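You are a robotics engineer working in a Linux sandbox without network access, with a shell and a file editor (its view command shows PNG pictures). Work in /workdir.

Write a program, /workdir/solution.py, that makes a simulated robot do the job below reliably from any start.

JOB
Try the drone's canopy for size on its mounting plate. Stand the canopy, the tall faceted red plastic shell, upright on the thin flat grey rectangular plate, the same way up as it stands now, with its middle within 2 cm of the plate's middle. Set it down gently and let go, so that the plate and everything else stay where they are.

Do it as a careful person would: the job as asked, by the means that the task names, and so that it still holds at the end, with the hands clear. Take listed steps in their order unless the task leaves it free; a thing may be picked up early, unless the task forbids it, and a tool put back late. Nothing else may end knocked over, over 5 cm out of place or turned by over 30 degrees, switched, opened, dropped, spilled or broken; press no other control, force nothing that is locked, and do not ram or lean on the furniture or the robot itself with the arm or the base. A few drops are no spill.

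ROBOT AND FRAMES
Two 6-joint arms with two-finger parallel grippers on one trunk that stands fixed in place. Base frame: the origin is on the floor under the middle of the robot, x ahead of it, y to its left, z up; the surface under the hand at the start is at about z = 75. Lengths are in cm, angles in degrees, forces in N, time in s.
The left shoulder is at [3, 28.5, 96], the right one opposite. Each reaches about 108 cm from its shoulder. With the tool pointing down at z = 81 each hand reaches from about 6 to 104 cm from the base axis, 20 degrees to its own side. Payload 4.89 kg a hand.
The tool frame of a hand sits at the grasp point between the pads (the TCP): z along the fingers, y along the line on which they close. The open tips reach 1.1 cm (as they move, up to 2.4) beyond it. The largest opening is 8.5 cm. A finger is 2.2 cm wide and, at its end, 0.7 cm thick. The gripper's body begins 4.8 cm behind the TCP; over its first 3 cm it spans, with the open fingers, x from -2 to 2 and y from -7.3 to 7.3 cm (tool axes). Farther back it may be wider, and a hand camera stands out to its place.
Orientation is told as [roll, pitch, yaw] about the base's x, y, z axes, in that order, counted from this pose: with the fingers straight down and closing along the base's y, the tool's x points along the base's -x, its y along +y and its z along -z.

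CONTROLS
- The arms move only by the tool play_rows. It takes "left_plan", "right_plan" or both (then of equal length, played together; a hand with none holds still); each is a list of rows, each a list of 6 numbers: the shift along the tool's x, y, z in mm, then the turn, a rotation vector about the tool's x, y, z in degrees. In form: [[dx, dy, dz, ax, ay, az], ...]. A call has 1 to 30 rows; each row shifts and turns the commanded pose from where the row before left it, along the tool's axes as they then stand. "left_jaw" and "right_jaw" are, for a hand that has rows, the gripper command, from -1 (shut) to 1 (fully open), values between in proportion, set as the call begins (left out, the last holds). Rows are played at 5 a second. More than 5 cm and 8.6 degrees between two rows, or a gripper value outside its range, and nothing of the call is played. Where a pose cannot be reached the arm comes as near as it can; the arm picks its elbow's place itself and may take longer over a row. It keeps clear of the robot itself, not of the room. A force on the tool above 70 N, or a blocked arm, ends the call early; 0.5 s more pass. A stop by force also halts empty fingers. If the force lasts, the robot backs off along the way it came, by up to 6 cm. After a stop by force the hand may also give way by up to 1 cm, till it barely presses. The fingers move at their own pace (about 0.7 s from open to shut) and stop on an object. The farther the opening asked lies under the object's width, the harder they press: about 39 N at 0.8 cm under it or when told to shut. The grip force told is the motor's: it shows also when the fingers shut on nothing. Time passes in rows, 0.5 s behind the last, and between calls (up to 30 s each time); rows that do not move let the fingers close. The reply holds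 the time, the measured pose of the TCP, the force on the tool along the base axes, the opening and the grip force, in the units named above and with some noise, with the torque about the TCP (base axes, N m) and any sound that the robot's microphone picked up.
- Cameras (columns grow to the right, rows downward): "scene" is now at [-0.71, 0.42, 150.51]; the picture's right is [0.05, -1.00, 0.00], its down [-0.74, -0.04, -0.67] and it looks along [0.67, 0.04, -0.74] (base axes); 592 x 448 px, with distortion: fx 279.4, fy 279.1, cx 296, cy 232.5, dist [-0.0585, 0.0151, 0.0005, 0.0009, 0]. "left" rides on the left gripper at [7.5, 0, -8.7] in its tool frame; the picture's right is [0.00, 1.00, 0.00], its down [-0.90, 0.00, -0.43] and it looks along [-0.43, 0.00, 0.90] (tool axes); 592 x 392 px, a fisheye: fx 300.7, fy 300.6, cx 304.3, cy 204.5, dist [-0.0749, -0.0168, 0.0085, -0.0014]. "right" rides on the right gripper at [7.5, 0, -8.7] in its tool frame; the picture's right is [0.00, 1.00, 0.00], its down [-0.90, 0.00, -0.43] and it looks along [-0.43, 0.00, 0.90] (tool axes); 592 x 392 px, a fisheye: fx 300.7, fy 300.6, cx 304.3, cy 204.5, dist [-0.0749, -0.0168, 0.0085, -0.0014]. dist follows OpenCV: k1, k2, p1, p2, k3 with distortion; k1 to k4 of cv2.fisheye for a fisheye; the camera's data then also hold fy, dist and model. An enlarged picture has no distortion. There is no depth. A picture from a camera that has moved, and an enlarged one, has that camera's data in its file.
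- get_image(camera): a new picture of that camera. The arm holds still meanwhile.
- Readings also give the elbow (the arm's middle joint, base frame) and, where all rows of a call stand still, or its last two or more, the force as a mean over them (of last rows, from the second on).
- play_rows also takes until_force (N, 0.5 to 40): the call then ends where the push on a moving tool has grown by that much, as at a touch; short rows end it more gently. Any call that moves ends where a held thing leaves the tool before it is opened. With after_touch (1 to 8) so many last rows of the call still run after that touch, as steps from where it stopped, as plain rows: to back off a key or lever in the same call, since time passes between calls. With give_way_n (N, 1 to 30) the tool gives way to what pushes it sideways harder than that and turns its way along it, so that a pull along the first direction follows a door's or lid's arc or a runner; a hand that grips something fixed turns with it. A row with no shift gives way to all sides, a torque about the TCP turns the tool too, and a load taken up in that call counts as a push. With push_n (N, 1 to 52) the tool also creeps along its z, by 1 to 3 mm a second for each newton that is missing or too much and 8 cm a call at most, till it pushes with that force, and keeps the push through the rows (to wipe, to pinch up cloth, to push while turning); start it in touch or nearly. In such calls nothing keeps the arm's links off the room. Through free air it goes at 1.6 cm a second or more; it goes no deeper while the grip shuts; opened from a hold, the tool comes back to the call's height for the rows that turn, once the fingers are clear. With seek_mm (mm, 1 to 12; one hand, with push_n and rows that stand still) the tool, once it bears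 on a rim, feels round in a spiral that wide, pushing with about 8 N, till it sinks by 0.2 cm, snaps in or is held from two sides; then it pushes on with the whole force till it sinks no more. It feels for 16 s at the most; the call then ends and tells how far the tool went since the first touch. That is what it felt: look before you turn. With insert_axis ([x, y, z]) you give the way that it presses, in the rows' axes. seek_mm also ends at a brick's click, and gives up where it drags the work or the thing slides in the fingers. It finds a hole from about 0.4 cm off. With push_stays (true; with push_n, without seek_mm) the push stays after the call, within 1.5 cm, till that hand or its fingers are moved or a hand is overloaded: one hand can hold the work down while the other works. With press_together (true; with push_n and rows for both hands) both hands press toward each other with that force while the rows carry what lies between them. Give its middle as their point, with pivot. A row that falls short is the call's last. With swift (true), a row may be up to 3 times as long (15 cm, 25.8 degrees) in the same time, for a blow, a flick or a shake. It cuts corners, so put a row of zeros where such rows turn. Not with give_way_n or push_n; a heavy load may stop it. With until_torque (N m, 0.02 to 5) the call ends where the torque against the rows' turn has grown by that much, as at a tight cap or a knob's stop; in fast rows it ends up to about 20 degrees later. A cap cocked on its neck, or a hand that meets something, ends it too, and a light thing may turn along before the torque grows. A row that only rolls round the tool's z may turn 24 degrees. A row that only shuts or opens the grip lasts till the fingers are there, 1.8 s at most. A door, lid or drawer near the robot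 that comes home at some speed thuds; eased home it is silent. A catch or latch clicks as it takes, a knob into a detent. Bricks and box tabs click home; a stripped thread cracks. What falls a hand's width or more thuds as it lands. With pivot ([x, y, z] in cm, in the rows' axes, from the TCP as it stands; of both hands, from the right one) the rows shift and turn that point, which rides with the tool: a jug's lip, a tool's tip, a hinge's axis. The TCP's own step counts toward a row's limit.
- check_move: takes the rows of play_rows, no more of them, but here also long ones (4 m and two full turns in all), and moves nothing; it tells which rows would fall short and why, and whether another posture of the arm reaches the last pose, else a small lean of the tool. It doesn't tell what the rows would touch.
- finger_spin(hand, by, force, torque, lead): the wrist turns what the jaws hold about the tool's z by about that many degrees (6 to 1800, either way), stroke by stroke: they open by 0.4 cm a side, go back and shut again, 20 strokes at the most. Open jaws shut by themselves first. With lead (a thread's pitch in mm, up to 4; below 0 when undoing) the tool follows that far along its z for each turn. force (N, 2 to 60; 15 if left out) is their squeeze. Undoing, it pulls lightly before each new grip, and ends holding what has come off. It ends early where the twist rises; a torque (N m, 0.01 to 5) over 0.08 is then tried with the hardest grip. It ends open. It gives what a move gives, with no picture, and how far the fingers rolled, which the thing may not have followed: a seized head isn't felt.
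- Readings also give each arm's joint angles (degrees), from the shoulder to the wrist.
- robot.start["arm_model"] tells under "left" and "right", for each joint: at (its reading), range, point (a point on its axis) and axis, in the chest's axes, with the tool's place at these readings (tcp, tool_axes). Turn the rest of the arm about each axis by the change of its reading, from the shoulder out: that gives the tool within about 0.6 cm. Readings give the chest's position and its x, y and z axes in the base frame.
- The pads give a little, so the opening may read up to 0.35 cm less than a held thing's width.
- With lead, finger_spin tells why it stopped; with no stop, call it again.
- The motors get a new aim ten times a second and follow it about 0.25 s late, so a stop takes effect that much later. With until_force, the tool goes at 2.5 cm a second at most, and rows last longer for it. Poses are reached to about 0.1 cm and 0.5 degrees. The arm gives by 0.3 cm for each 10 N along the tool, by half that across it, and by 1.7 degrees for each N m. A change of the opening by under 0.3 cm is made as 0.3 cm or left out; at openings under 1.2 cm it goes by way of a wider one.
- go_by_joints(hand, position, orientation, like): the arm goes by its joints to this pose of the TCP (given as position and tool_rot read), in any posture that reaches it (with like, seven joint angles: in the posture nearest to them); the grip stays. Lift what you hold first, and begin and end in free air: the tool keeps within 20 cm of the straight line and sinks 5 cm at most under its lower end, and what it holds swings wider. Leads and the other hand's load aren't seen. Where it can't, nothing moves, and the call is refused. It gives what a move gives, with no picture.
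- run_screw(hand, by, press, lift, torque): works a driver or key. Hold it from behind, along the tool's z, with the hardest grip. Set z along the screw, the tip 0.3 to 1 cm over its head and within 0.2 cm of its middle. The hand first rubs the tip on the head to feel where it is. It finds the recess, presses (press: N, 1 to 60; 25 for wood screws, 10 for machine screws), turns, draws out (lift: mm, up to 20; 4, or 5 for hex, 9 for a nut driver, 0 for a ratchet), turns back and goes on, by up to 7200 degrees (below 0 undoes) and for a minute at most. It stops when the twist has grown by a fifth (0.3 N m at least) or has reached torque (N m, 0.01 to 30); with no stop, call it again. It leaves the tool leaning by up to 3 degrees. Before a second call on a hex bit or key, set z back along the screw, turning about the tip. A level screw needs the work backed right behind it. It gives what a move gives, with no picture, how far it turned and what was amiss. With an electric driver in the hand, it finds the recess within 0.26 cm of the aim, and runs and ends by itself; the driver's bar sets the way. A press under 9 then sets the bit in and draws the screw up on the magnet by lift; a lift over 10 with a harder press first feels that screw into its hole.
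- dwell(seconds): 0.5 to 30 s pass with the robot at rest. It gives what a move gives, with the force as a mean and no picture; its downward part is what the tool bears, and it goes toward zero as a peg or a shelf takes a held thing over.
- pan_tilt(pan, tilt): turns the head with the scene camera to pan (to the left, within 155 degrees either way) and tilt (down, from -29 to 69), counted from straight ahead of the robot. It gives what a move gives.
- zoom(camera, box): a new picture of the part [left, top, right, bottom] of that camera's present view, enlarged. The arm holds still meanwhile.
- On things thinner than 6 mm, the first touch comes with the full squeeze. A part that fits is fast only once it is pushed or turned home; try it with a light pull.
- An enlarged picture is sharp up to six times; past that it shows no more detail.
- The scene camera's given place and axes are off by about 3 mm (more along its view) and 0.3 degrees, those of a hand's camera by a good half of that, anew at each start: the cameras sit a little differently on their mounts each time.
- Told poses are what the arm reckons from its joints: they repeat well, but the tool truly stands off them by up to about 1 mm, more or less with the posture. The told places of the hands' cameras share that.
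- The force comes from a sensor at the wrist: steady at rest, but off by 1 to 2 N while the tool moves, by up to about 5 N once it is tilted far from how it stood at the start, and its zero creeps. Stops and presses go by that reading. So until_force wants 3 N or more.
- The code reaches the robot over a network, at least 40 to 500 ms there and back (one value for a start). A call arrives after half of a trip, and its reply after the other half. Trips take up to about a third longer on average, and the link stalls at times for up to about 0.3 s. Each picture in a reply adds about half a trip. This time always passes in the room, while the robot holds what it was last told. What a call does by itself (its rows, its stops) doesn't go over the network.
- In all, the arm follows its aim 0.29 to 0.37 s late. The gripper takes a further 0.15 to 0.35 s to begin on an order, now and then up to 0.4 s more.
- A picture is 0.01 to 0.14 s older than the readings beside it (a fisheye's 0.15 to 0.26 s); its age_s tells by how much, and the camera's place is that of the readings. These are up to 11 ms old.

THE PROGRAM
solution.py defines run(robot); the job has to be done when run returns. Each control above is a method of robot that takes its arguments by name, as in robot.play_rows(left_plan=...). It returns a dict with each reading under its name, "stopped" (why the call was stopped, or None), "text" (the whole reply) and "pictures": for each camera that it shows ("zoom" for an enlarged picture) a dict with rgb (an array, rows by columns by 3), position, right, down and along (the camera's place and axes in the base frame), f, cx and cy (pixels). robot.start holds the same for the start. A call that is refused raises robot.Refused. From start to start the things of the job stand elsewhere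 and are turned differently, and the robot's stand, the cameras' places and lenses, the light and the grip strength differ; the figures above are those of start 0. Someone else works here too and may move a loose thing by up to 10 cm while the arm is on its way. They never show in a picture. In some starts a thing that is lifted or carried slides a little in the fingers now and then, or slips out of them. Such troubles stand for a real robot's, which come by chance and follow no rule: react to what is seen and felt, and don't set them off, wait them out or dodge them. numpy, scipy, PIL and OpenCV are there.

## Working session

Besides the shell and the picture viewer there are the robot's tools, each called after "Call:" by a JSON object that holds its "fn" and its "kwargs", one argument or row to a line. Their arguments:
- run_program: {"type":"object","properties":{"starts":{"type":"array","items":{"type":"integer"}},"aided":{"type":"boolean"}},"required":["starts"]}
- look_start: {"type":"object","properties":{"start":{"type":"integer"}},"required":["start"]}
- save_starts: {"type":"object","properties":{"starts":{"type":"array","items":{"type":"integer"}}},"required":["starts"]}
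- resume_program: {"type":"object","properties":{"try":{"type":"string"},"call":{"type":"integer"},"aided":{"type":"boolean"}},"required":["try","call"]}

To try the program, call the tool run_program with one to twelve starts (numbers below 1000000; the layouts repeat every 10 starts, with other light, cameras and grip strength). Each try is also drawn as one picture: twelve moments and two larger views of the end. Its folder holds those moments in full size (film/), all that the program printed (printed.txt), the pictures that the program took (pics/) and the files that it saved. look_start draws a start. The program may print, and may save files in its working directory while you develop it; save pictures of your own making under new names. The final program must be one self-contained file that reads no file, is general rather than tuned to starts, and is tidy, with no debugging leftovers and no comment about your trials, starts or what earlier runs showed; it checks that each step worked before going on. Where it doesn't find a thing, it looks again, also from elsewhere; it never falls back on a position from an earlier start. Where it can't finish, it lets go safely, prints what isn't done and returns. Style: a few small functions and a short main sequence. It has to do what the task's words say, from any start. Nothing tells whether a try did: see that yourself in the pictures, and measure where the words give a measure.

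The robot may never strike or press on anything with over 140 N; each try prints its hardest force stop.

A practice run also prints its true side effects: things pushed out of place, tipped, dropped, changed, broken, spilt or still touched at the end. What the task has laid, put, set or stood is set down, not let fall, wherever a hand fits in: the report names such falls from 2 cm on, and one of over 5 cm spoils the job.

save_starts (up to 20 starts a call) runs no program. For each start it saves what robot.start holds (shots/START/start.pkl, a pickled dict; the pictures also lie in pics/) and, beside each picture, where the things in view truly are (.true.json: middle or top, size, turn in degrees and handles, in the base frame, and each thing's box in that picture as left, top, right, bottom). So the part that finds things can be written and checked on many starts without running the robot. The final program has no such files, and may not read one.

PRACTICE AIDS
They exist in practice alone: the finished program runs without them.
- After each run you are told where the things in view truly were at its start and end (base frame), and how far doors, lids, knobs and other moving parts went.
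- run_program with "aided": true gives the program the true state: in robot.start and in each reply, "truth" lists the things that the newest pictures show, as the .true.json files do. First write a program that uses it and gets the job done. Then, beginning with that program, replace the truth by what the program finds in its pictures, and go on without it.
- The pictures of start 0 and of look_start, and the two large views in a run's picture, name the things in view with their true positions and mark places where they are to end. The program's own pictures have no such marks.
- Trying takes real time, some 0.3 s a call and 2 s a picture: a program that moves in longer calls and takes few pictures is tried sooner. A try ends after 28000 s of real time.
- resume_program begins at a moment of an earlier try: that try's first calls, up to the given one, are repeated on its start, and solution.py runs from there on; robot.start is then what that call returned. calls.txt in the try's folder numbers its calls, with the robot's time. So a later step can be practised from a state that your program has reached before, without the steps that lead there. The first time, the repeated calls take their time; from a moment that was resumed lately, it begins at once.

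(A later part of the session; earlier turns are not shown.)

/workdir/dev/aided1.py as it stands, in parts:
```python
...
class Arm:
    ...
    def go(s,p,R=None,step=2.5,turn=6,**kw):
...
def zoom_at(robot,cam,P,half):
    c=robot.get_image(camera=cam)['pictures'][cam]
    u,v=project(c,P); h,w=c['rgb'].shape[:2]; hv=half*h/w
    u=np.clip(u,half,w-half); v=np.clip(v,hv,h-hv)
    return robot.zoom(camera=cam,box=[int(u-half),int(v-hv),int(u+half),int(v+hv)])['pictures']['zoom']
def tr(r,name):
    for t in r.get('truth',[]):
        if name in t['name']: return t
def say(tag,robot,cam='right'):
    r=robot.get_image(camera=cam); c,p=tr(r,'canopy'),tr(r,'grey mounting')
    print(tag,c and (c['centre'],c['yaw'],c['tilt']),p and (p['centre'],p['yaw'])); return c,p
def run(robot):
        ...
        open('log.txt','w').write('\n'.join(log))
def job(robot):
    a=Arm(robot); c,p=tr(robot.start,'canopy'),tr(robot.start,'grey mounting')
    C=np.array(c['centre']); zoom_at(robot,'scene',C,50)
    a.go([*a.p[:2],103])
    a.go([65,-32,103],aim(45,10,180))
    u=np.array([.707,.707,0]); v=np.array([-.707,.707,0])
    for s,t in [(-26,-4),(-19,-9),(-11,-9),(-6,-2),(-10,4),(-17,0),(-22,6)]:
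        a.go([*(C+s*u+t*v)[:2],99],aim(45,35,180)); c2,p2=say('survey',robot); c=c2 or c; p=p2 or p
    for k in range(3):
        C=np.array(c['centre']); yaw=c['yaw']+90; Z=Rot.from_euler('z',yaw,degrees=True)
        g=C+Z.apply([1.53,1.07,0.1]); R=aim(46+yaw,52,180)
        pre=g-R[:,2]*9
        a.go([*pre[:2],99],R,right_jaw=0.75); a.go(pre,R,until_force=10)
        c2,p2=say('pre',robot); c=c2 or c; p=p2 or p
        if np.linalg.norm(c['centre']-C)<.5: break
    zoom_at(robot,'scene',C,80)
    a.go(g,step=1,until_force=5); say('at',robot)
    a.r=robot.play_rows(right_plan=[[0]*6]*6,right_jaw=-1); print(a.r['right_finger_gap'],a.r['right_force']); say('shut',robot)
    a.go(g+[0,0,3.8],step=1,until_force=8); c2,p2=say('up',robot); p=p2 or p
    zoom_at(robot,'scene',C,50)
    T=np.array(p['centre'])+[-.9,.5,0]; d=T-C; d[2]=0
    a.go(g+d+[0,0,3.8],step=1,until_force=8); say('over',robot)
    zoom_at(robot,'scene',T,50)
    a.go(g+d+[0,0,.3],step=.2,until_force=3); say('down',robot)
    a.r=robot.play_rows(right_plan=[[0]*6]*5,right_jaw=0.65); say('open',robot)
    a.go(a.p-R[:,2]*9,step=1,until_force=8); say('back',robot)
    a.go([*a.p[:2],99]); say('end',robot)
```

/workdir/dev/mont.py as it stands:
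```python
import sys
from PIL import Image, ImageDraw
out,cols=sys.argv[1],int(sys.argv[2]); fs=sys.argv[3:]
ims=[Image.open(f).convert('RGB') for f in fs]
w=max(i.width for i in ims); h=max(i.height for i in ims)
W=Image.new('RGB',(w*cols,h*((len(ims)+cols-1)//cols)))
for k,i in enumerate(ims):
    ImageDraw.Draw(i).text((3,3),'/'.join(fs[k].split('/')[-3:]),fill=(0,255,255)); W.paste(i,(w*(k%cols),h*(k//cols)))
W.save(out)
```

Call:
{"fn": "run_program", "kwargs": {
  "starts": [1,2,3,4,5,6,7,8],
  "aided": true
}}

```text
start 1: the program ran to its end; ended at 61 s after 43 calls; force stops 0; side effects: none; picture: runs/007_start1/film.png
truly, at the start (base frame, cm): red printed canopy middle [101.2, -3.4, 79.7], turned -90.0 degrees; grey mounting plate middle [92.9, -5.2, 75.6], turned -142.0 degrees; red propeller nut middle [68.6, 37.0, 94.7], turned -90.0 degrees; motor bell middle [68.6, 37.0, 92.5], turned to 0.0 degrees (shut 0.0, open 360.0); red propeller nut middle [68.6, 3.0, 94.7], turned -90.0 degrees; motor bell middle [68.6, 3.0, 92.5], turned to 0.0 degrees (shut 0.0, open 360.0); quadcopter middle [85.0, 21.4, 83.9], turned -90.0 degrees; red battery lead middle [76.7, 21.3, 78.5]; black battery lead middle [76.5, 21.7, 78.3]; black power lead middle [77.7, 29.8, 78.1]; red power lead middle [78.2, 29.4, 78.1]; flight battery's amber socket middle [76.2, 26.0, 76.6], turned -28.0 degrees; long-nose pliers middle [69.5, 34.4, 75.9], turned -85.0 degrees; quadcopter's amber plug middle [76.8, 27.2, 76.7], turned -28.0 degrees; pliers handle middle [71.2, 36.0, 75.9], turned to -0.0 degrees (shut 0.0, open 35.0); spare radio receiver middle [67.0, 5.6, 76.3], turned -63.0 degrees
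truly, at the end (base frame, cm): red printed canopy middle [92.0, -4.8, 80.4], turned -90.0 degrees; grey mounting plate middle [92.9, -5.2, 75.6], turned -142.0 degrees; red propeller nut middle [68.6, 37.0, 94.7], turned -90.0 degrees; motor bell middle [68.6, 37.0, 92.5], turned to 0.0 degrees (shut 0.0, open 360.0); red propeller nut middle [101.4, 3.0, 94.7], turned -90.0 degrees; motor bell middle [101.4, 3.0, 92.5], turned to 0.0 degrees (shut 0.0, open 360.0); blue painter's tape middle [99.6, -16.0, 80.0], turned -98.0 degrees; red tail light middle [96.5, -10.2, 77.4], turned -101.0 degrees; red propeller nut middle [68.6, 3.0, 94.7], turned -90.0 degrees; motor bell middle [68.6, 3.0, 92.5], turned to 0.0 degrees (shut 0.0, open 360.0); soldering iron middle [82.0, -8.8, 76.3], turned -136.0 degrees; long steel screw middle [89.6, -2.0, 75.7], turned -50.0 degrees; long steel screw middle [90.1, -1.1, 75.7], turned -47.0 degrees; long steel screw middle [90.1, -0.4, 75.7], turned -44.0 degrees; long steel screw middle [90.3, 0.3, 75.7], turned -45.0 degrees; screwdriver bit middle [81.2, -3.1, 75.7], turned 85.0 degrees
truly, parts that move: motor bell turns from 0 (shut) to 360 (open) degrees: 0 at the start, 0 to 0 on the way, 0 at the end; motor bell turns from 0 (shut) to 360 (open) degrees: 0 at the start, 0 to 0 on the way, 0 at the end; pliers handle turns from 0 (shut) to 35 (open) degrees: -0 at the start, -0 to -0 on the way, -0 at the end; tail light button slides from 0 (shut) to 2 (open) mm: -0 at the start, -0 to -0 on the way, -0 at the end; soldering station power button slides from 0 (shut) to 2 (open) mm: -0 at the start, -0 to -0 on the way, -0 at the end; motor bell turns from 0 (shut) to 360 (open) degrees: 0 at the start, 0 to 0 on the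 way, 0 at the end; 9 mm box's right catch turns from 0 (shut) to 80 (open) degrees: -0 at the start, -0 to -0 on the way, -0 at the end; motor bell turns from 0 (shut) to 360 (open) degrees: 0 at the start, 0 to 0 on the way, 0 at the end

start 2: the program ran to its end; ended at 54 s after 43 calls; force stops 0; side effects: none; picture: runs/007_start2/film.png
truly, at the start (base frame, cm): red printed canopy middle [96.2, -3.4, 79.7], turned -90.0 degrees; grey mounting plate middle [87.9, -5.2, 75.6], turned -142.0 degrees; red propeller nut middle [63.6, 37.0, 94.7], turned -90.0 degrees; motor bell middle [63.6, 37.0, 92.5], turned to 0.0 degrees (shut 0.0, open 360.0); red propeller nut middle [63.6, 3.0, 94.7], turned -90.0 degrees; motor bell middle [63.6, 3.0, 92.5], turned to 0.0 degrees (shut 0.0, open 360.0); quadcopter middle [80.0, 21.4, 83.9], turned -90.0 degrees; iron cord middle [60.0, -31.3, 75.4]; red battery lead middle [71.7, 21.3, 78.5]; black battery lead middle [71.5, 21.7, 78.3]; flight battery middle [77.4, 19.2, 81.4], turned -90.0 degrees; black power lead middle [72.7, 29.8, 78.1]; red power lead middle [73.2, 29.4, 78.1]; flight battery's amber socket middle [71.2, 26.0, 76.6], turned -28.0 degrees; quadcopter's amber plug middle [71.8, 27.2, 76.7], turned -28.0 degrees; spare radio receiver middle [62.0, 5.6, 76.3], turned -63.0 degrees
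truly, at the end (base frame, cm): red printed canopy middle [87.0, -4.8, 80.4], turned -89.0 degrees; grey mounting plate middle [87.9, -5.2, 75.6], turned -142.0 degrees; red propeller nut middle [96.4, 3.0, 94.7], turned -90.0 degrees; red propeller nut middle [63.6, 37.0, 94.7], turned -90.0 degrees; motor bell middle [96.4, 3.0, 92.5], turned to -0.0 degrees (shut 0.0, open 360.0); motor bell middle [63.6, 37.0, 92.5], turned to -0.0 degrees (shut 0.0, open 360.0); blue painter's tape middle [94.6, -16.0, 80.0], turned -98.0 degrees; red tail light middle [91.7, -10.2, 77.4], turned -103.0 degrees; red propeller nut middle [63.6, 3.0, 94.7], turned -90.0 degrees; motor bell middle [63.6, 3.0, 92.5], turned to -0.0 degrees (shut 0.0, open 360.0); soldering iron middle [77.0, -8.8, 76.3], turned -136.0 degrees; long steel screw middle [84.6, -2.0, 75.7], turned -50.0 degrees; long steel screw middle [85.1, -1.1, 75.7], turned -47.0 degrees; long steel screw middle [85.1, -0.4, 75.7], turned -44.0 degrees; long steel screw middle [85.3, 0.3, 75.7], turned -45.0 degrees; screwdriver bit middle [76.2, -3.1, 75.7], turned 85.0 degrees
truly, parts that move: motor bell turns from 0 (shut) to 360 (open) degrees: 0 at the start, 0 to 0 on the way, -0 at the end; motor bell turns from 0 (shut) to 360 (open) degrees: 0 at the start, 0 to 0 on the way, -0 at the end; soldering station power button slides from 0 (shut) to 2 (open) mm: -0 at the start, -0 to -0 on the way, -0 at the end; temperature dial turns from -60 (shut) to 60 (open) degrees: -60 at the start, -60 to -60 on the way, -60 at the end; tail light button slides from 0 (shut) to 2 (open) mm: -0 at the start, -0 to -0 on the way, -0 at the end; motor bell turns from 0 (shut) to 360 (open) degrees: 0 at the start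, 0 to 0 on the way, -0 at the end; 9 mm box's right catch turns from 0 (shut) to 80 (open) degrees: -0 at the start, -0 to -0 on the way, -0 at the end; motor bell turns from 0 (shut) to 360 (open) degrees: 0 at the start, 0 to 0 on the way, -0 at the end

start 3: the program ran to its end; ended at 58 s after 43 calls; force stops 0; side effects: tail light was pushed out of place; picture: runs/007_start3/film.png
truly, at the start (base frame, cm): red printed canopy middle [96.2, -8.4, 79.7], turned -90.0 degrees; grey mounting plate middle [87.9, -10.2, 75.6], turned -142.0 degrees; red propeller nut middle [63.6, 32.1, 94.7], turned -90.0 degrees; motor bell middle [63.6, 32.1, 92.5], turned to 0.0 degrees (shut 0.0, open 360.0); quadcopter middle [80.0, 16.4, 83.9], turned -90.0 degrees; red battery lead middle [71.7, 16.4, 78.5]; black battery lead middle [71.5, 16.7, 78.3]; black power lead middle [72.7, 24.8, 78.1]; red power lead middle [73.2, 24.5, 78.1]; flight battery's amber socket middle [71.2, 21.0, 76.6], turned -28.0 degrees; quadcopter's amber plug middle [71.8, 22.2, 76.7], turned -28.0 degrees; flight battery middle [77.4, 14.2, 81.4], turned -90.0 degrees; red propeller nut middle [63.6, -2.0, 94.7], turned -90.0 degrees; motor bell middle [63.6, -2.0, 92.5], turned to 0.0 degrees (shut 0.0, open 360.0); long-nose pliers middle [64.5, 29.4, 75.9], turned -85.0 degrees; pliers handle middle [66.2, 31.0, 75.9], turned to -0.0 degrees (shut 0.0, open 35.0)
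truly, at the end (base frame, cm): red printed canopy middle [86.8, -9.9, 80.4], turned -91.0 degrees; grey mounting plate middle [88.1, -10.4, 75.6], turned -144.0 degrees; red propeller nut middle [63.6, 32.1, 94.7], turned -90.0 degrees; motor bell middle [63.6, 32.1, 92.5], turned to 0.0 degrees (shut 0.0, open 360.0); quadcopter middle [80.0, 16.4, 83.9], turned -90.0 degrees; red propeller nut middle [96.4, -2.0, 94.7], turned -90.0 degrees; motor bell middle [96.4, -2.0, 92.5], turned to 0.0 degrees (shut 0.0, open 360.0); red battery lead middle [71.7, 16.4, 78.5]; black battery lead middle [71.5, 16.7, 78.3]; black power lead middle [72.7, 24.8, 78.1]; red power lead middle [73.2, 24.5, 78.1]; flight battery's amber socket middle [71.2, 21.0, 76.6], turned -28.0 degrees; quadcopter's amber plug middle [71.8, 22.2, 76.7], turned -28.0 degrees; flight battery middle [77.4, 14.2, 81.4], turned -90.0 degrees; tail light button middle [90.7, -18.3, 79.2], slid to -0.0 (shut 0.0, open 0.2); red propeller nut middle [63.6, -2.0, 94.7], turned -90.0 degrees
truly, parts that move: motor bell turns from 0 (shut) to 360 (open) degrees: 0 at the start, 0 to 0 on the way, 0 at the end; motor bell turns from 0 (shut) to 360 (open) degrees: 0 at the start, 0 to 0 on the way, 0 at the end; pliers handle turns from 0 (shut) to 35 (open) degrees: -0 at the start, -0 to -0 on the way, -0 at the end; tail light button slides from 0 (shut) to 2 (open) mm: -0 at the start, -0 to -0 on the way, -0 at the end; motor bell turns from 0 (shut) to 360 (open) degrees: 0 at the start, 0 to 0 on the way, 0 at the end; motor bell turns from 0 (shut) to 360 (open) degrees: 0 at the start, 0 to 0 on the way, 0 at the end

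start 4: the program ran to its end; ended at 59 s after 43 calls; force stops 0; side effects: none; picture: runs/007_start4/film.png
truly, at the start (base frame, cm): red printed canopy middle [101.2, -3.4, 79.7], turned -90.0 degrees; grey mounting plate middle [92.9, -5.2, 75.6], turned -142.0 degrees; red propeller nut middle [68.6, 37.0, 94.7], turned -90.0 degrees; motor bell middle [68.6, 37.0, 92.5], turned to 0.0 degrees (shut 0.0, open 360.0); iron cord middle [65.0, -31.3, 75.4]; red propeller nut middle [68.6, 3.0, 94.7], turned -90.0 degrees; motor bell middle [68.6, 3.0, 92.5], turned to 0.0 degrees (shut 0.0, open 360.0); soldering station power button middle [80.7, -46.2, 81.4], slid to -0.0 (shut 0.0, open 0.2); iron stand middle [68.0, -52.0, 77.3], turned 0.0 degrees; temperature dial middle [79.8, -45.4, 77.6], turned to -60.0 degrees (shut -60.0, open 60.0); grey parts dish middle [46.5, -47.0, 76.0], turned -90.0 degrees; red battery lead middle [76.7, 21.3, 78.5]; black battery lead middle [76.5, 21.7, 78.3]; spare radio receiver middle [67.0, 5.6, 76.3], turned -63.0 degrees; long-nose pliers middle [69.5, 34.4, 75.9], turned -85.0 degrees; quadcopter middle [85.0, 21.4, 83.9], turned -90.0 degrees
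truly, at the end (base frame, cm): red printed canopy middle [92.0, -4.7, 80.4], turned -89.0 degrees; grey mounting plate middle [92.9, -5.2, 75.6], turned -142.0 degrees; red propeller nut middle [101.4, 3.0, 94.7], turned -90.0 degrees; motor bell middle [101.4, 3.0, 92.5], turned to 0.0 degrees (shut 0.0, open 360.0); red propeller nut middle [68.6, 37.0, 94.7], turned -90.0 degrees; motor bell middle [68.6, 37.0, 92.5], turned to 0.0 degrees (shut 0.0, open 360.0); blue painter's tape middle [99.6, -16.0, 80.0], turned -98.0 degrees; red tail light middle [96.5, -10.2, 77.4], turned -100.0 degrees; red propeller nut middle [68.6, 3.0, 94.7], turned -90.0 degrees; motor bell middle [68.6, 3.0, 92.5], turned to 0.0 degrees (shut 0.0, open 360.0); soldering iron middle [82.0, -8.8, 76.3], turned -136.0 degrees; long steel screw middle [89.6, -2.0, 75.7], turned -50.0 degrees; long steel screw middle [90.1, -1.1, 75.7], turned -47.0 degrees; long steel screw middle [90.1, -0.4, 75.7], turned -44.0 degrees; long steel screw middle [90.3, 0.3, 75.7], turned -45.0 degrees; screwdriver bit middle [81.2, -3.1, 75.7], turned 85.0 degrees
truly, parts that move: motor bell turns from 0 (shut) to 360 (open) degrees: 0 at the start, 0 to 0 on the way, 0 at the end; motor bell turns from 0 (shut) to 360 (open) degrees: 0 at the start, 0 to 0 on the way, 0 at the end; soldering station power button slides from 0 (shut) to 2 (open) mm: -0 at the start, -0 to -0 on the way, -0 at the end; temperature dial turns from -60 (shut) to 60 (open) degrees: -60 at the start, -60 to -60 on the way, -60 at the end; pliers handle turns from 0 (shut) to 35 (open) degrees: -0 at the start, -0 to -0 on the way, -0 at the end; tail light button slides from 0 (shut) to 2 (open) mm: -0 at the start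, -0 to -0 on the way, -0 at the end; motor bell turns from 0 (shut) to 360 (open) degrees: 0 at the start, 0 to 0 on the way, 0 at the end; 9 mm box's right catch turns from 0 (shut) to 80 (open) degrees: -0 at the start, -0 to -0 on the way, -0 at the end

start 5: the program ran to its end; ended at 55 s after 43 calls; force stops 0; side effects: none; picture: runs/007_start5/film.png
truly, at the start (base frame, cm): red printed canopy middle [96.2, -3.4, 79.7], turned -90.0 degrees; grey mounting plate middle [87.9, -5.2, 75.6], turned -142.0 degrees; motor bell middle [63.6, 37.0, 92.5], turned to 0.0 degrees (shut 0.0, open 360.0); motor bell middle [63.6, 3.0, 92.5], turned to 0.0 degrees (shut 0.0, open 360.0); soldering station power button middle [75.7, -46.2, 81.4], slid to -0.0 (shut 0.0, open 0.2); iron cord middle [60.0, -31.3, 75.4]; soldering station middle [81.6, -43.0, 79.4], turned -90.0 degrees; spare radio receiver middle [62.0, 5.6, 76.3], turned -63.0 degrees; temperature dial middle [74.8, -45.4, 77.6], turned to -60.0 degrees (shut -60.0, open 60.0); tied jumper wire bundle middle [69.7, -10.6, 75.8], turned -90.0 degrees; red battery lead middle [71.7, 21.3, 78.5]; soldering iron middle [77.0, -8.8, 76.3], turned -136.0 degrees; black battery lead middle [71.5, 21.7, 78.3]; long-nose pliers middle [64.5, 34.4, 75.9], turned -85.0 degrees; flight battery's amber socket middle [71.2, 26.0, 76.6], turned -28.0 degrees; battery leaflet middle [90.6, -24.5, 75.0], its own corners [[88.1, -18.6, 75.0], [85.9, -28.9, 75.0], [93.1, -30.4, 75.0], [95.3, -20.2, 75.0]], 100% lying open
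truly, at the end (base frame, cm): red printed canopy middle [87.0, -4.7, 80.4], turned -89.0 degrees; grey mounting plate middle [87.9, -5.2, 75.6], turned -142.0 degrees; red propeller nut middle [96.4, 3.0, 94.7], turned -90.0 degrees; motor bell middle [96.4, 3.0, 92.5], turned to 0.0 degrees (shut 0.0, open 360.0); red propeller nut middle [63.6, 37.0, 94.7], turned -90.0 degrees; motor bell middle [63.6, 37.0, 92.5], turned to 0.0 degrees (shut 0.0, open 360.0); red propeller nut middle [63.6, 3.0, 94.7], turned -90.0 degrees; motor bell middle [63.6, 3.0, 92.5], turned to 0.0 degrees (shut 0.0, open 360.0); blue painter's tape middle [94.6, -16.0, 80.0], turned -98.0 degrees; red tail light middle [91.5, -10.2, 77.4], turned -100.0 degrees; soldering iron middle [77.0, -8.8, 76.3], turned -136.0 degrees; long steel screw middle [84.6, -2.0, 75.7], turned -50.0 degrees; long steel screw middle [85.1, -1.1, 75.7], turned -47.0 degrees; long steel screw middle [85.1, -0.4, 75.7], turned -44.0 degrees; long steel screw middle [85.3, 0.3, 75.7], turned -45.0 degrees; screwdriver bit middle [76.2, -3.1, 75.7], turned 85.0 degrees
truly, parts that move: motor bell turns from 0 (shut) to 360 (open) degrees: 0 at the start, 0 to 0 on the way, 0 at the end; motor bell turns from 0 (shut) to 360 (open) degrees: 0 at the start, 0 to 0 on the way, 0 at the end; soldering station power button slides from 0 (shut) to 2 (open) mm: -0 at the start, -0 to -0 on the way, -0 at the end; temperature dial turns from -60 (shut) to 60 (open) degrees: -60 at the start, -60 to -60 on the way, -60 at the end; pliers handle turns from 0 (shut) to 35 (open) degrees: -0 at the start, -0 to -0 on the way, -0 at the end; tail light button slides from 0 (shut) to 2 (open) mm: -0 at the start, -0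 to -0 on the way, -0 at the end; motor bell turns from 0 (shut) to 360 (open) degrees: 0 at the start, 0 to 0 on the way, 0 at the end; 9 mm box's right catch turns from 0 (shut) to 80 (open) degrees: -0 at the start, -0 to -0 on the way, -0 at the end

start 6: the program ran to its end; ended at 55 s after 43 calls; force stops 0; side effects: none; picture: runs/007_start6/film.png
truly, at the start (base frame, cm): red printed canopy middle [96.2, -8.4, 79.7], turned -90.0 degrees; grey mounting plate middle [87.9, -10.2, 75.6], turned -142.0 degrees; red propeller nut middle [63.6, 32.0, 94.7], turned -90.0 degrees; motor bell middle [63.6, 32.0, 92.5], turned to 0.0 degrees (shut 0.0, open 360.0); red propeller nut middle [63.6, -2.0, 94.7], turned -90.0 degrees; quadcopter middle [80.0, 16.4, 83.9], turned -90.0 degrees; motor bell middle [63.6, -2.0, 92.5], turned to 0.0 degrees (shut 0.0, open 360.0); soldering station power button middle [75.7, -51.2, 81.4], slid to -0.0 (shut 0.0, open 0.2); red battery lead middle [71.7, 16.3, 78.5]; iron cord middle [60.0, -36.3, 75.4]; black battery lead middle [71.5, 16.7, 78.3]; black power lead middle [72.7, 24.8, 78.1]; red power lead middle [73.2, 24.4, 78.1]; flight battery's amber socket middle [71.2, 21.0, 76.6], turned -28.0 degrees; quadcopter's amber plug middle [71.8, 22.2, 76.7], turned -28.0 degrees; soldering station middle [81.6, -48.0, 79.4], turned -90.0 degrees
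truly, at the end (base frame, cm): red printed canopy middle [87.0, -9.8, 80.4], turned -90.0 degrees; grey mounting plate middle [87.9, -10.2, 75.6], turned -142.0 degrees; red propeller nut middle [63.6, 32.0, 94.7], turned -90.0 degrees; motor bell middle [63.6, 32.0, 92.5], turned to 0.0 degrees (shut 0.0, open 360.0); red propeller nut middle [96.4, -2.0, 94.7], turned -90.0 degrees; motor bell middle [96.4, -2.0, 92.5], turned to 0.0 degrees (shut 0.0, open 360.0); blue painter's tape middle [94.6, -21.0, 80.0], turned -98.0 degrees; red tail light middle [91.5, -15.2, 77.4], turned -100.0 degrees; red propeller nut middle [63.6, -2.0, 94.7], turned -90.0 degrees; motor bell middle [63.6, -2.0, 92.5], turned to 0.0 degrees (shut 0.0, open 360.0); soldering iron middle [77.0, -13.8, 76.3], turned -136.0 degrees; long steel screw middle [84.6, -7.0, 75.7], turned -50.0 degrees; long steel screw middle [85.1, -6.1, 75.7], turned -47.0 degrees; long steel screw middle [85.1, -5.4, 75.7], turned -44.0 degrees; long steel screw middle [85.3, -4.7, 75.7], turned -45.0 degrees; screwdriver bit middle [76.2, -8.1, 75.7], turned 85.0 degrees
truly, parts that move: motor bell turns from 0 (shut) to 360 (open) degrees: 0 at the start, 0 to 0 on the way, 0 at the end; motor bell turns from 0 (shut) to 360 (open) degrees: 0 at the start, 0 to 0 on the way, 0 at the end; soldering station power button slides from 0 (shut) to 2 (open) mm: -0 at the start, -0 to -0 on the way, -0 at the end; tail light button slides from 0 (shut) to 2 (open) mm: -0 at the start, -0 to -0 on the way, -0 at the end; motor bell turns from 0 (shut) to 360 (open) degrees: 0 at the start, 0 to 0 on the way, 0 at the end; 9 mm box's right catch turns from 0 (shut) to 80 (open) degrees: -0 at the start,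 -0 to -0 on the way, -0 at the end; motor bell turns from 0 (shut) to 360 (open) degrees: 0 at the start, 0 to 0 on the way, 0 at the end

start 7: the program ran to its end; ended at 52 s after 43 calls; force stops 0; side effects: mount plate was pushed out of place; tail light was pushed out of place; picture: runs/007_start7/film.png
truly, at the start (base frame, cm): red printed canopy middle [101.2, -3.4, 79.7], turned -90.0 degrees; grey mounting plate middle [92.9, -5.2, 75.6], turned -142.0 degrees; motor bell middle [68.6, 37.0, 92.5], turned to 0.0 degrees (shut 0.0, open 360.0); red propeller nut middle [68.6, 3.0, 94.7], turned -90.0 degrees; motor bell middle [68.6, 3.0, 92.5], turned to 0.0 degrees (shut 0.0, open 360.0); spare radio receiver middle [67.0, 5.6, 76.3], turned -63.0 degrees; red battery lead middle [76.7, 21.3, 78.5]; black battery lead middle [76.5, 21.7, 78.3]; flight battery's amber socket middle [76.2, 26.0, 76.6], turned -28.0 degrees; long-nose pliers middle [69.5, 34.4, 75.9], turned -85.0 degrees; quadcopter's amber plug middle [76.8, 27.2, 76.7], turned -28.0 degrees; black power lead middle [77.7, 29.8, 78.1]; red power lead middle [78.2, 29.4, 78.1]; pliers handle middle [71.2, 36.0, 75.9], turned to -0.0 degrees (shut 0.0, open 35.0); quadcopter middle [85.0, 21.4, 83.9], turned -90.0 degrees; five-wire signal lead middle [65.7, -0.6, 75.7], turned -90.0 degrees
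truly, at the end (base frame, cm): red printed canopy middle [93.3, -2.7, 79.7], turned -101.0 degrees; grey mounting plate middle [87.4, -7.2, 76.2], turned -127.0 degrees; red propeller nut middle [101.4, 3.0, 94.7], turned -90.0 degrees; motor bell middle [101.4, 3.0, 92.5], turned to 0.0 degrees (shut 0.0, open 360.0); red propeller nut middle [68.6, 37.0, 94.7], turned -90.0 degrees; motor bell middle [68.6, 37.0, 92.5], turned to 0.0 degrees (shut 0.0, open 360.0); red propeller nut middle [68.6, 3.0, 94.7], turned -90.0 degrees; motor bell middle [68.6, 3.0, 92.5], turned to 0.0 degrees (shut 0.0, open 360.0); blue painter's tape middle [99.6, -16.0, 80.0], turned -98.0 degrees; red tail light middle [93.1, -11.5, 77.4], turned -61.0 degrees; soldering iron middle [81.7, -8.6, 76.4], turned -133.0 degrees; long steel screw middle [87.5, -1.6, 75.8], turned -95.0 degrees; long steel screw middle [87.9, -0.8, 75.8], turned -91.0 degrees; spare radio receiver middle [67.0, 5.6, 76.3], turned -63.0 degrees; long steel screw middle [88.2, 0.1, 75.7], turned -81.0 degrees; long steel screw middle [88.5, 0.6, 75.7], turned -77.0 degrees
truly, parts that move: motor bell turns from 0 (shut) to 360 (open) degrees: 0 at the start, 0 to 0 on the way, 0 at the end; motor bell turns from 0 (shut) to 360 (open) degrees: 0 at the start, 0 to 0 on the way, 0 at the end; pliers handle turns from 0 (shut) to 35 (open) degrees: -0 at the start, -0 to -0 on the way, -0 at the end; tail light button slides from 0 (shut) to 2 (open) mm: -0 at the start, -0 to -0 on the way, -0 at the end; motor bell turns from 0 (shut) to 360 (open) degrees: 0 at the start, 0 to 0 on the way, 0 at the end; motor bell turns from 0 (shut) to 360 (open) degrees: 0 at the start, 0 to 0 on the way, 0 at the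 end; 9 mm box's right catch turns from 0 (shut) to 80 (open) degrees: -0 at the start, -0 to -0 on the way, -0 at the end

start 8: the program ran to its end; ended at 54 s after 43 calls; force stops 0; side effects: mount plate was pushed out of place; tail light was pushed out of place; picture: runs/007_start8/film.png
truly, at the start (base frame, cm): red printed canopy middle [96.2, -3.4, 79.7], turned -90.0 degrees; grey mounting plate middle [87.9, -5.2, 75.6], turned -142.0 degrees; iron cord middle [60.0, -31.3, 75.4]; red propeller nut middle [63.6, 3.0, 94.7], turned -90.0 degrees; soldering station power button middle [75.7, -46.2, 81.4], slid to -0.0 (shut 0.0, open 0.2); motor bell middle [63.6, 3.0, 92.5], turned to 0.0 degrees (shut 0.0, open 360.0); temperature dial middle [74.8, -45.4, 77.6], turned to -60.0 degrees (shut -60.0, open 60.0); tied jumper wire bundle middle [69.7, -10.6, 75.8], turned -90.0 degrees; soldering station middle [81.6, -43.0, 79.4], turned -90.0 degrees; four-wire signal lead middle [65.7, -6.9, 75.8], turned -90.0 degrees; soldering iron middle [77.0, -8.8, 76.3], turned -136.0 degrees; iron stand middle [63.0, -52.0, 77.3], turned 0.0 degrees; spare radio receiver middle [62.0, 5.6, 76.3], turned -63.0 degrees; long-nose pliers middle [64.5, 34.4, 75.9], turned -85.0 degrees; red battery lead middle [71.7, 21.3, 78.5]; black battery lead middle [71.5, 21.7, 78.3]
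truly, at the end (base frame, cm): red printed canopy middle [87.9, -3.8, 79.7], turned -93.0 degrees; grey mounting plate middle [83.3, -5.9, 76.9], turned -129.0 degrees; red propeller nut middle [96.4, 3.0, 94.7], turned -90.0 degrees; motor bell middle [96.4, 3.0, 92.5], turned to 0.0 degrees (shut 0.0, open 360.0); red propeller nut middle [63.6, 37.0, 94.7], turned -90.0 degrees; motor bell middle [63.6, 37.0, 92.5], turned to 0.0 degrees (shut 0.0, open 360.0); red tail light middle [88.2, -11.1, 77.6], turned -45.0 degrees; blue painter's tape middle [94.6, -16.0, 80.0], turned -98.0 degrees; red propeller nut middle [63.6, 3.0, 94.7], turned -90.0 degrees; motor bell middle [63.6, 3.0, 92.5], turned to 0.0 degrees (shut 0.0, open 360.0); soldering iron middle [76.9, -8.8, 76.3], turned -135.0 degrees; long steel screw middle [82.9, -1.4, 75.7], turned -73.0 degrees; long steel screw middle [83.4, -0.5, 75.7], turned -70.0 degrees; long steel screw middle [83.8, 0.0, 75.7], turned -58.0 degrees; screwdriver bit middle [76.1, -3.1, 75.7], turned 84.0 degrees; long steel screw middle [84.4, 0.8, 75.7], turned -59.0 degrees
truly, parts that move: soldering station power button slides from 0 (shut) to 2 (open) mm: -0 at the start, -0 to -0 on the way, -0 at the end; motor bell turns from 0 (shut) to 360 (open) degrees: 0 at the start, 0 to 0 on the way, 0 at the end; temperature dial turns from -60 (shut) to 60 (open) degrees: -60 at the start, -60 to -60 on the way, -60 at the end; pliers handle turns from 0 (shut) to 35 (open) degrees: -0 at the start, -0 to -0 on the way, -0 at the end; tail light button slides from 0 (shut) to 2 (open) mm: -0 at the start, -0 to -0 on the way, -0 at the end; motor bell turns from 0 (shut) to 360 (open) degrees: 0 at the start,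 0 to 0 on the way, 0 at the end; motor bell turns from 0 (shut) to 360 (open) degrees: 0 at the start, 0 to 0 on the way, 0 at the end; 9 mm box's right catch turns from 0 (shut) to 80 (open) degrees: -0 at the start, -0 to -0 on the way, -0 at the end
```

```bash
cd /workdir; for s in 2 3 7 8; do echo == $s; sed -n '/^at/,$p' runs/007_start$s/log.txt | cut -c1-130 | head -14; echo; done; grep -h "^pre" runs/007_start*/log.txt; for s in 1 4 5 6; do grep -h "^up\|^over" runs/007_start$s/log.txt; done
```

```text
== 2
at ([96.2, -3.4, 79.7], -90.0, 0) ([87.9, -5.2, 75.6], -142.0)
4.72 [-1.4, -1.6, -0.7]
shut ([96.2, -3.4, 79.7], -90.0, 0) ([87.9, -5.2, 75.6], -142.0)
go [97.7 -2.3 83.6] err [-0.04  0.04 -0.02] 0.1 F [-1.7, -1.4, -1.1] gap 4.72 42.1 t 35.7 []
up ([96.2, -3.4, 83.5], -90.0, 0) ([87.9, -5.2, 75.6], -142.0)
go [88.5 -3.6 83.6] err [0.03 0.02 0.03] 0.1 F [-0.5, -1.5, -0.1] gap 4.72 42.4 t 40.3 []
over ([87.1, -4.7, 83.5], -90.0, 0) ([87.9, -5.2, 75.6], -142.0)
STOP stopped in row 18 (right hand): the force on the tool changed by as much as was asked; the commanded pose now lies on the row
go [88.5 -3.6 80.1] err [0.05 0.03 0.33] 0.1 F [-1.1, -1.6, 1.2] gap 4.72 42.6 t 45.1 []
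down ([87.1, -4.7, 80.3], -90.0, 0) ([87.9, -5.2, 75.5], -142.0)
open ([87.0, -4.8, 80.4], -89.0, 1) ([87.9, -5.2, 75.6], -142.0)
go [83.7 -8.7 86. ] err [-0.02 -0.02 -0.04] 0.0 F [-1.4, -1.5, -0.8] gap 7.07 0.0 t 51.6 []
back ([87.0, -4.8, 80.4], -89.0, 1) ([87.9, -5.2, 75.6], -142.0)
go [83.7 -8.7 99. ] err [-0.01  0.   -0.08] 0.1 F [-1.3, -1.4, -0.9] gap 7.07 0.1 t 53.5 []

== 3
at ([96.2, -8.4, 79.7], -90.0, 0) ([87.9, -10.2, 75.6], -142.0)
4.67 [1.3, -0.2, 0.3]
shut ([96.2, -8.5, 79.7], -90.0, 0) ([87.9, -10.2, 75.6], -142.0)
go [97.7 -7.3 83.6] err [ 0.02  0.07 -0.03] 0.2 F [2.3, -0.6, -0.2] gap 4.67 23.9 t 38.1 []
up ([96.2, -8.4, 83.5], -90.0, 0) ([87.9, -10.2, 75.6], -142.0)
go [88.5 -8.6 83.6] err [0.08 0.02 0.04] 0.1 F [1.6, -0.4, -0.5] gap 4.6 23.0 t 43.2 []
over ([87.1, -9.9, 83.4], -88.0, 0) ([87.9, -10.2, 75.6], -142.0)
STOP stopped in row 18 (right hand): the force on the tool changed by as much as was asked; the commanded pose now lies on the row
go [88.5 -8.6 80.1] err [0.09 0.03 0.44] 0.1 F [1.6, -0.8, 1.1] gap 4.6 23.8 t 48.2 []
down ([87.1, -9.9, 80.3], -88.0, 0) ([87.9, -10.2, 75.5], -142.0)
open ([86.8, -9.9, 80.4], -91.0, 1) ([88.1, -10.4, 75.6], -144.0)
go [ 83.7 -13.7  86.1] err [ 0.04  0.01 -0.12] 0.1 F [2.2, -0.4, -0.1] gap 6.99 0.1 t 55.3 []
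back ([86.8, -9.9, 80.4], -91.0, 1) ([88.1, -10.4, 75.6], -144.0)
go [ 83.7 -13.7  99. ] err [-0.02  0.   -0.04] 0.1 F [0.8, -0.5, 0.0] gap 6.99 0.0 t 57.5 []

== 7
at ([101.2, -3.4, 79.7], -90.0, 0) ([92.9, -5.2, 75.6], -142.0)
4.65 [-0.6, -0.8, 0.6]
shut ([101.2, -3.4, 79.7], -90.0, 0) ([92.9, -5.2, 75.6], -142.0)
STOP stopped in row 4 (right hand): the held thing left the tool; the commanded pose is now the measured one
go [102.7  -2.3  83.6] err [ 0.07 -0.01  0.05] 0.2 F [-0.3, -0.8, 0.0] gap 3.04 0.0 t 36.7 []
up ([101.4, -1.6, 79.8], -100.0, 2) ([92.9, -5.2, 75.6], -142.0)
go [93.5 -3.6 83.6] err [0.06 0.01 0.64] 0.8 F [3.8, -0.2, 10.5] gap 1.78 43.8 t 41.5 []
over ([92.3, -2.5, 80.0], -110.0, 10) ([87.4, -7.2, 76.4], -123.0)
STOP stopped in row 3 (right hand): the force on the tool changed by as much as was asked; the commanded pose now lies on the row'
go [93.5 -3.6 80.1] err [0.03 0.   4.32] 0.3 F [0.1, -0.5, 3.8] gap 1.68 43.3 t 43.0 []
down ([92.3, -2.4, 80.1], -114.0, 14) ([87.2, -7.2, 76.4], -124.0)
open ([93.3, -2.7, 79.7], -101.0, 0) ([87.4, -7.2, 76.2], -127.0)
go [88.6 -8.7 90. ] err [-0.08  0.   -0.18] 0.4 F [-0.6, -0.5, -0.4] gap 7.03 0.2 t 49.9 []
back ([93.3, -2.7, 79.7], -101.0, 0) ([87.4, -7.2, 76.2], -127.0)

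== 8
at ([96.2, -3.4, 79.7], -90.0, 0) ([87.9, -5.2, 75.6], -142.0)
4.67 [-0.8, -0.1, 0.3]
shut ([96.2, -3.5, 79.7], -90.0, 0) ([87.9, -5.2, 75.6], -142.0)
STOP stopped in row 4 (right hand): the held thing left the tool; the commanded pose is now the measured one
go [97.7 -2.3 83.6] err [ 0.03 -0.01 -0.02] 0.1 F [-1.2, -0.2, -0.6] gap 3.55 0.1 t 38.4 []
up ([96.3, -2.6, 79.7], -94.0, 0) ([87.9, -5.2, 75.6], -142.0)
go [88.5 -3.6 83.6] err [ 0.    0.03 -0.03] 0.2 F [-0.2, -0.2, -0.2] gap 3.28 22.4 t 43.4 []
over ([87.1, -3.9, 79.7], -94.0, 0) ([83.2, -5.8, 77.2], -127.0)
STOP stopped in row 3 (right hand): the force on the tool changed by as much as was asked; the commanded pose now lies on the row'
go [88.5 -3.6 80.1] err [0.01 0.04 3.47] 0.2 F [0.2, 0.0, 0.7] gap 3.28 22.6 t 45.1 []
down ([87.1, -3.9, 79.7], -94.0, 0) ([83.2, -5.8, 77.2], -127.0)
open ([87.9, -3.8, 79.7], -93.0, 0) ([83.3, -5.9, 76.9], -129.0)
go [83.6 -8.7 89.1] err [-0.03 -0.09 -0.01] 0.0 F [-0.6, -0.1, -0.4] gap 7.07 0.0 t 52.1 []
back ([87.9, -3.8, 79.7], -93.0, 0) ([83.3, -5.9, 76.9], -129.0)

pre ([101.2, -3.4, 79.7], -90.0, 0) ([92.9, -5.2, 75.6], -142.0)
pre ([96.2, -3.4, 79.7], -90.0, 0) ([87.9, -5.2, 75.6], -142.0)
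pre ([96.2, -8.4, 79.7], -90.0, 0) ([87.9, -10.2, 75.6], -142.0)
pre ([101.2, -3.4, 79.7], -90.0, 0) ([92.9, -5.2, 75.6], -142.0)
pre ([96.2, -3.4, 79.7], -90.0, 0) ([87.9, -5.2, 75.6], -142.0)
pre ([96.2, -8.4, 79.7], -90.0, 0) ([87.9, -10.2, 75.6], -142.0)
pre ([101.2, -3.4, 79.7], -90.0, 0) ([92.9, -5.2, 75.6], -142.0)
pre ([96.2, -3.4, 79.7], -90.0, 0) ([87.9, -5.2, 75.6], -142.0)
up ([101.2, -3.4, 83.5], -90.0, 0) ([92.9, -5.2, 75.6], -142.0)
over ([92.0, -4.7, 83.5], -90.0, 0) ([92.9, -5.2, 75.6], -142.0)
up ([101.2, -3.4, 83.5], -90.0, 0) ([92.9, -5.2, 75.6], -142.0)
over ([92.0, -4.7, 83.6], -90.0, 0) ([92.9, -5.2, 75.6], -142.0)
up ([96.2, -3.4, 83.5], -90.0, 0) ([87.9, -5.2, 75.6], -142.0)
over ([87.0, -4.7, 83.5], -90.0, 0) ([87.9, -5.2, 75.6], -142.0)
up ([96.2, -8.4, 83.5], -90.0, 0) ([87.9, -10.2, 75.6], -142.0)
over ([87.0, -9.8, 83.5], -90.0, 0) ([87.9, -10.2, 75.6], -142.0)
```

```bash
cd /workdir; ls runs/007_start3/pics | grep png | tail -10 | tr '\n' ' '; ls runs/007_start7/pics | grep png | tail -12 | tr '\n' ' '; f3=($(ls runs/007_start3/pics/*right.png | tail -5)); z3=($(ls runs/007_start3/pics/*zoom.png)); f7=($(ls runs/007_start7/pics/*right.png | tail -7)); z7=($(ls runs/007_start7/pics/*zoom.png)); python3 dev/mont.py pics/m2.png 3 ${z3[3]} ${f3[1]} ${f3[3]} ${f7[0]} ${f7[1]} ${z7[2]}
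```

```text
034_right.png 035_scene.png 036_zoom.png 038_right.png 039_scene.png 040_zoom.png 042_right.png 045_right.png 047_right.png 050_right.png 029_right.png 032_right.png 034_right.png 035_scene.png 036_zoom.png 038_right.png 039_scene.png 040_zoom.png 042_right.png 044_right.png 047_right.png 049_right.png 
```

View /workdir/pics/m2.png

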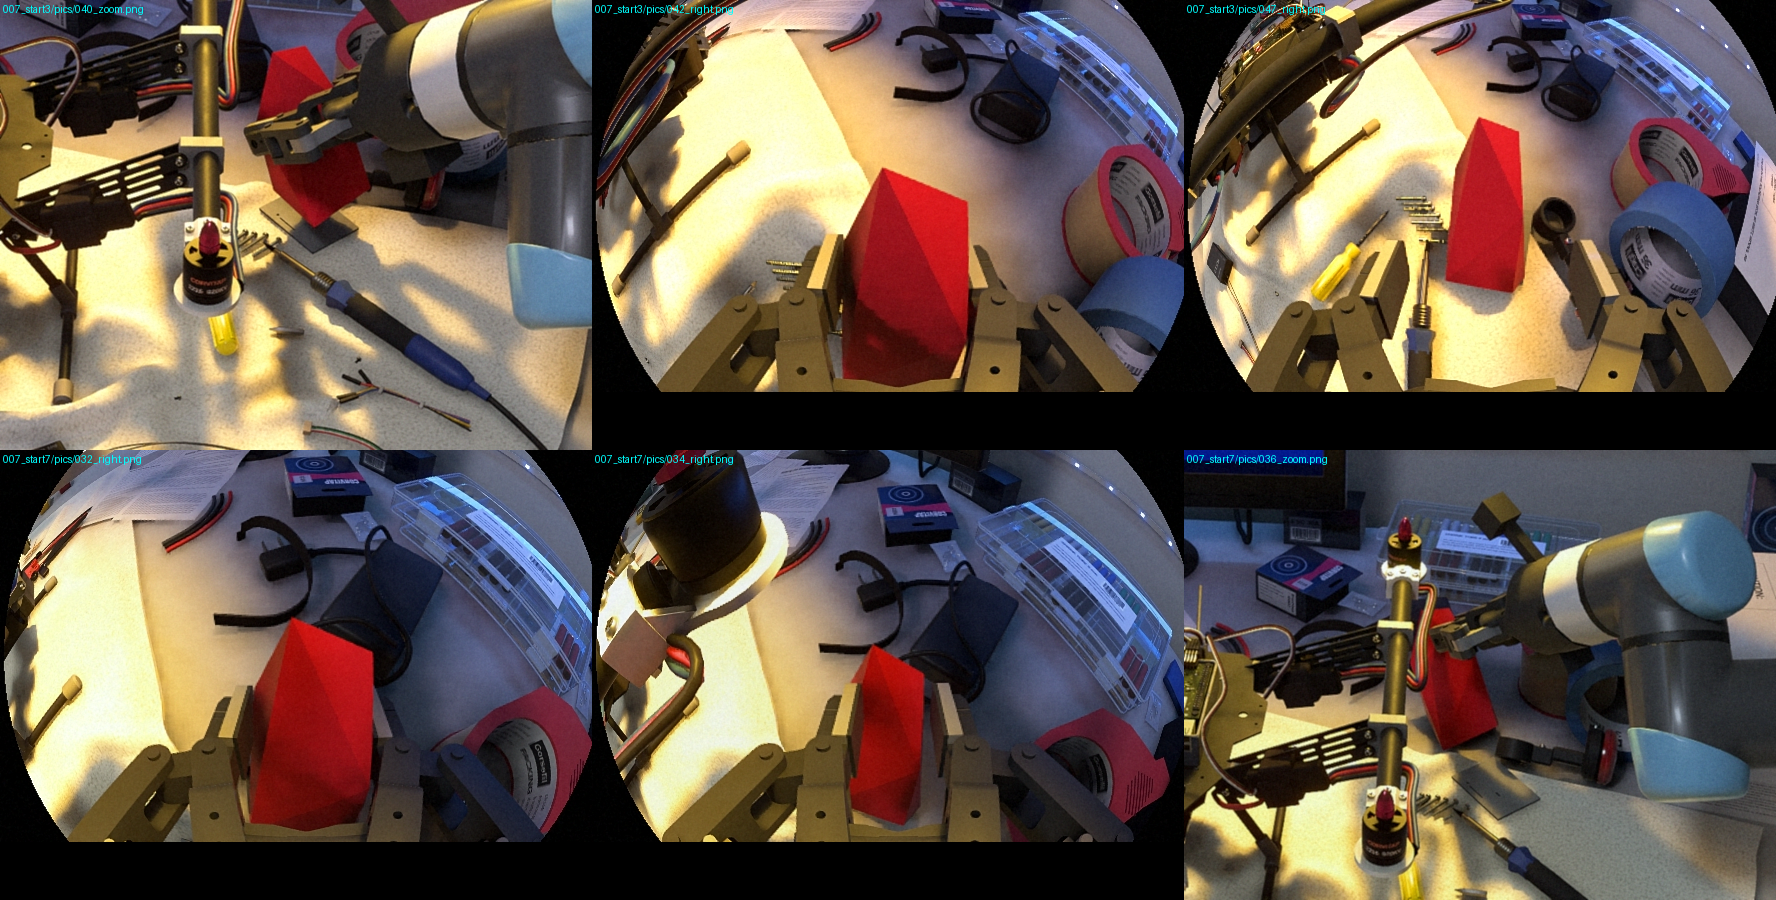

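```bash
cd /workdir; sed -n '28,43p' runs/007_start3/calls.txt; python3 - <<'E'
s=open('dev/aided1.py').read().split('def job')[0]
s=s.replace("print(tag,c and","l,b=tr(r,'red tail'),tr(r,'light button'); print(tag,'L',l and (l['centre'],l['yaw'],l['tilt'],l['size'],l['foot_top_z']),b and b['centre'],c and")
s+='''
def job(robot):
    a=Arm(robot); R=a.R; g=a.p.copy(); print(g)
    say('up',robot,'scene'); say('up',robot)
    d=np.array([-9.2,-1.3,0])
    for k in (1,2,3):
        a.go(g+d*k/3,step=1,until_force=8); say('over',robot)
    for z in (1,2,2.6):
        a.go(g+d-[0,0,z],step=.2,until_force=3); say('down',robot)
    a.go(g+d-[0,0,3.5],step=.2,until_force=3); say('down',robot); zoom_at(robot,'scene',[91,-13,78],45)
    for j in (.3,.45,.65):
        a.r=robot.play_rows(right_plan=[[0]*6]*5,right_jaw=j); say('open',robot)
    zoom_at(robot,'scene',[91,-13,78],45)
    for k in range(3):
        a.go(a.p-R[:,2]*3,step=1,until_force=8); say('back',robot)
'''
open('solution.py','w').write(s)
E
```

```text
28 38.1 s play_rows
29 38.2 s get_image
30 38.5 s get_image
31 38.7 s zoom
32 43.2 s play_rows
33 43.3 s get_image
34 43.5 s get_image
35 43.7 s zoom
36 48.2 s play_rows
37 48.4 s get_image
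38 50.8 s play_rows
39 50.9 s get_image
40 55.3 s play_rows
41 55.5 s get_image
42 57.5 s play_rows
43 57.6 s get_image
```

Call:
{"fn": "resume_program", "kwargs": {
  "try": "007_start3",
  "call": 28,
  "aided": true
}}

```text
start 3: the program ran to its end; ended at 67 s after 32 calls; force stops 0; side effects: none; picture: runs/008_start3/film.png
truly, at the start (base frame, cm): red printed canopy middle [96.2, -8.4, 79.7], turned -90.0 degrees; grey mounting plate middle [87.9, -10.2, 75.6], turned -142.0 degrees; red propeller nut middle [63.6, 32.1, 94.7], turned -90.0 degrees; motor bell middle [63.6, 32.1, 92.5], turned to 0.0 degrees (shut 0.0, open 360.0); quadcopter middle [80.0, 16.4, 83.9], turned -90.0 degrees; red battery lead middle [71.7, 16.4, 78.5]; black battery lead middle [71.5, 16.7, 78.3]; black power lead middle [72.7, 24.8, 78.1]; red power lead middle [73.2, 24.5, 78.1]; flight battery's amber socket middle [71.2, 21.0, 76.6], turned -28.0 degrees; quadcopter's amber plug middle [71.8, 22.2, 76.7], turned -28.0 degrees; flight battery middle [77.4, 14.2, 81.4], turned -90.0 degrees; red propeller nut middle [63.6, -2.0, 94.7], turned -90.0 degrees; motor bell middle [63.6, -2.0, 92.5], turned to 0.0 degrees (shut 0.0, open 360.0); long-nose pliers middle [64.5, 29.4, 75.9], turned -85.0 degrees; pliers handle middle [66.2, 31.0, 75.9], turned to -0.0 degrees (shut 0.0, open 35.0)
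truly, at the end (base frame, cm): red printed canopy middle [87.0, -10.0, 80.4], turned -88.0 degrees; grey mounting plate middle [87.9, -10.2, 75.6], turned -142.0 degrees; red tail light middle [91.6, -15.2, 77.4], turned -101.0 degrees; long steel screw middle [84.6, -7.0, 75.7], turned -50.0 degrees; tail light button middle [92.5, -18.4, 78.7], slid to -0.0 (shut 0.0, open 0.2); soldering iron middle [77.0, -13.8, 76.3], turned -136.0 degrees; red propeller nut middle [63.6, 32.1, 94.7], turned -90.0 degrees; long steel screw middle [85.1, -6.1, 75.7], turned -47.0 degrees; motor bell middle [63.6, 32.1, 92.5], turned to 0.0 degrees (shut 0.0, open 360.0); long steel screw middle [85.1, -5.3, 75.7], turned -44.0 degrees; long steel screw middle [85.3, -4.7, 75.7], turned -45.0 degrees; screwdriver bit middle [76.2, -8.1, 75.7], turned 85.0 degrees; long steel screw middle [85.4, -4.0, 75.7], turned -44.0 degrees; tiny black screw middle [73.4, -12.8, 75.7], turned -42.0 degrees; blue painter's tape middle [94.6, -21.0, 80.0], turned -98.0 degrees; long steel screw middle [85.4, -3.4, 75.7], turned -45.0 degrees
truly, parts that move: motor bell turns from 0 (shut) to 360 (open) degrees: 0 at the start, 0 to 0 on the way, 0 at the end; motor bell turns from 0 (shut) to 360 (open) degrees: 0 at the start, 0 to 0 on the way, 0 at the end; pliers handle turns from 0 (shut) to 35 (open) degrees: -0 at the start, -0 to -0 on the way, -0 at the end; motor bell turns from 0 (shut) to 360 (open) degrees: 0 at the start, 0 to 0 on the way, 0 at the end; 9 mm box's right catch turns from 0 (shut) to 80 (open) degrees: -0 at the start, -0 to -0 on the way, -0 at the end; 6 mm box's left catch turns from 0 (shut) to 80 (open) degrees: -0 at the start, -0 to -0 on the way, -0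 at the end; tail light button slides from 0 (shut) to 2 (open) mm: -0 at the start, -0 to -0 on the way, -0 at the end; motor bell turns from 0 (shut) to 360 (open) degrees: 0 at the start, 0 to 0 on the way, 0 at the end
```

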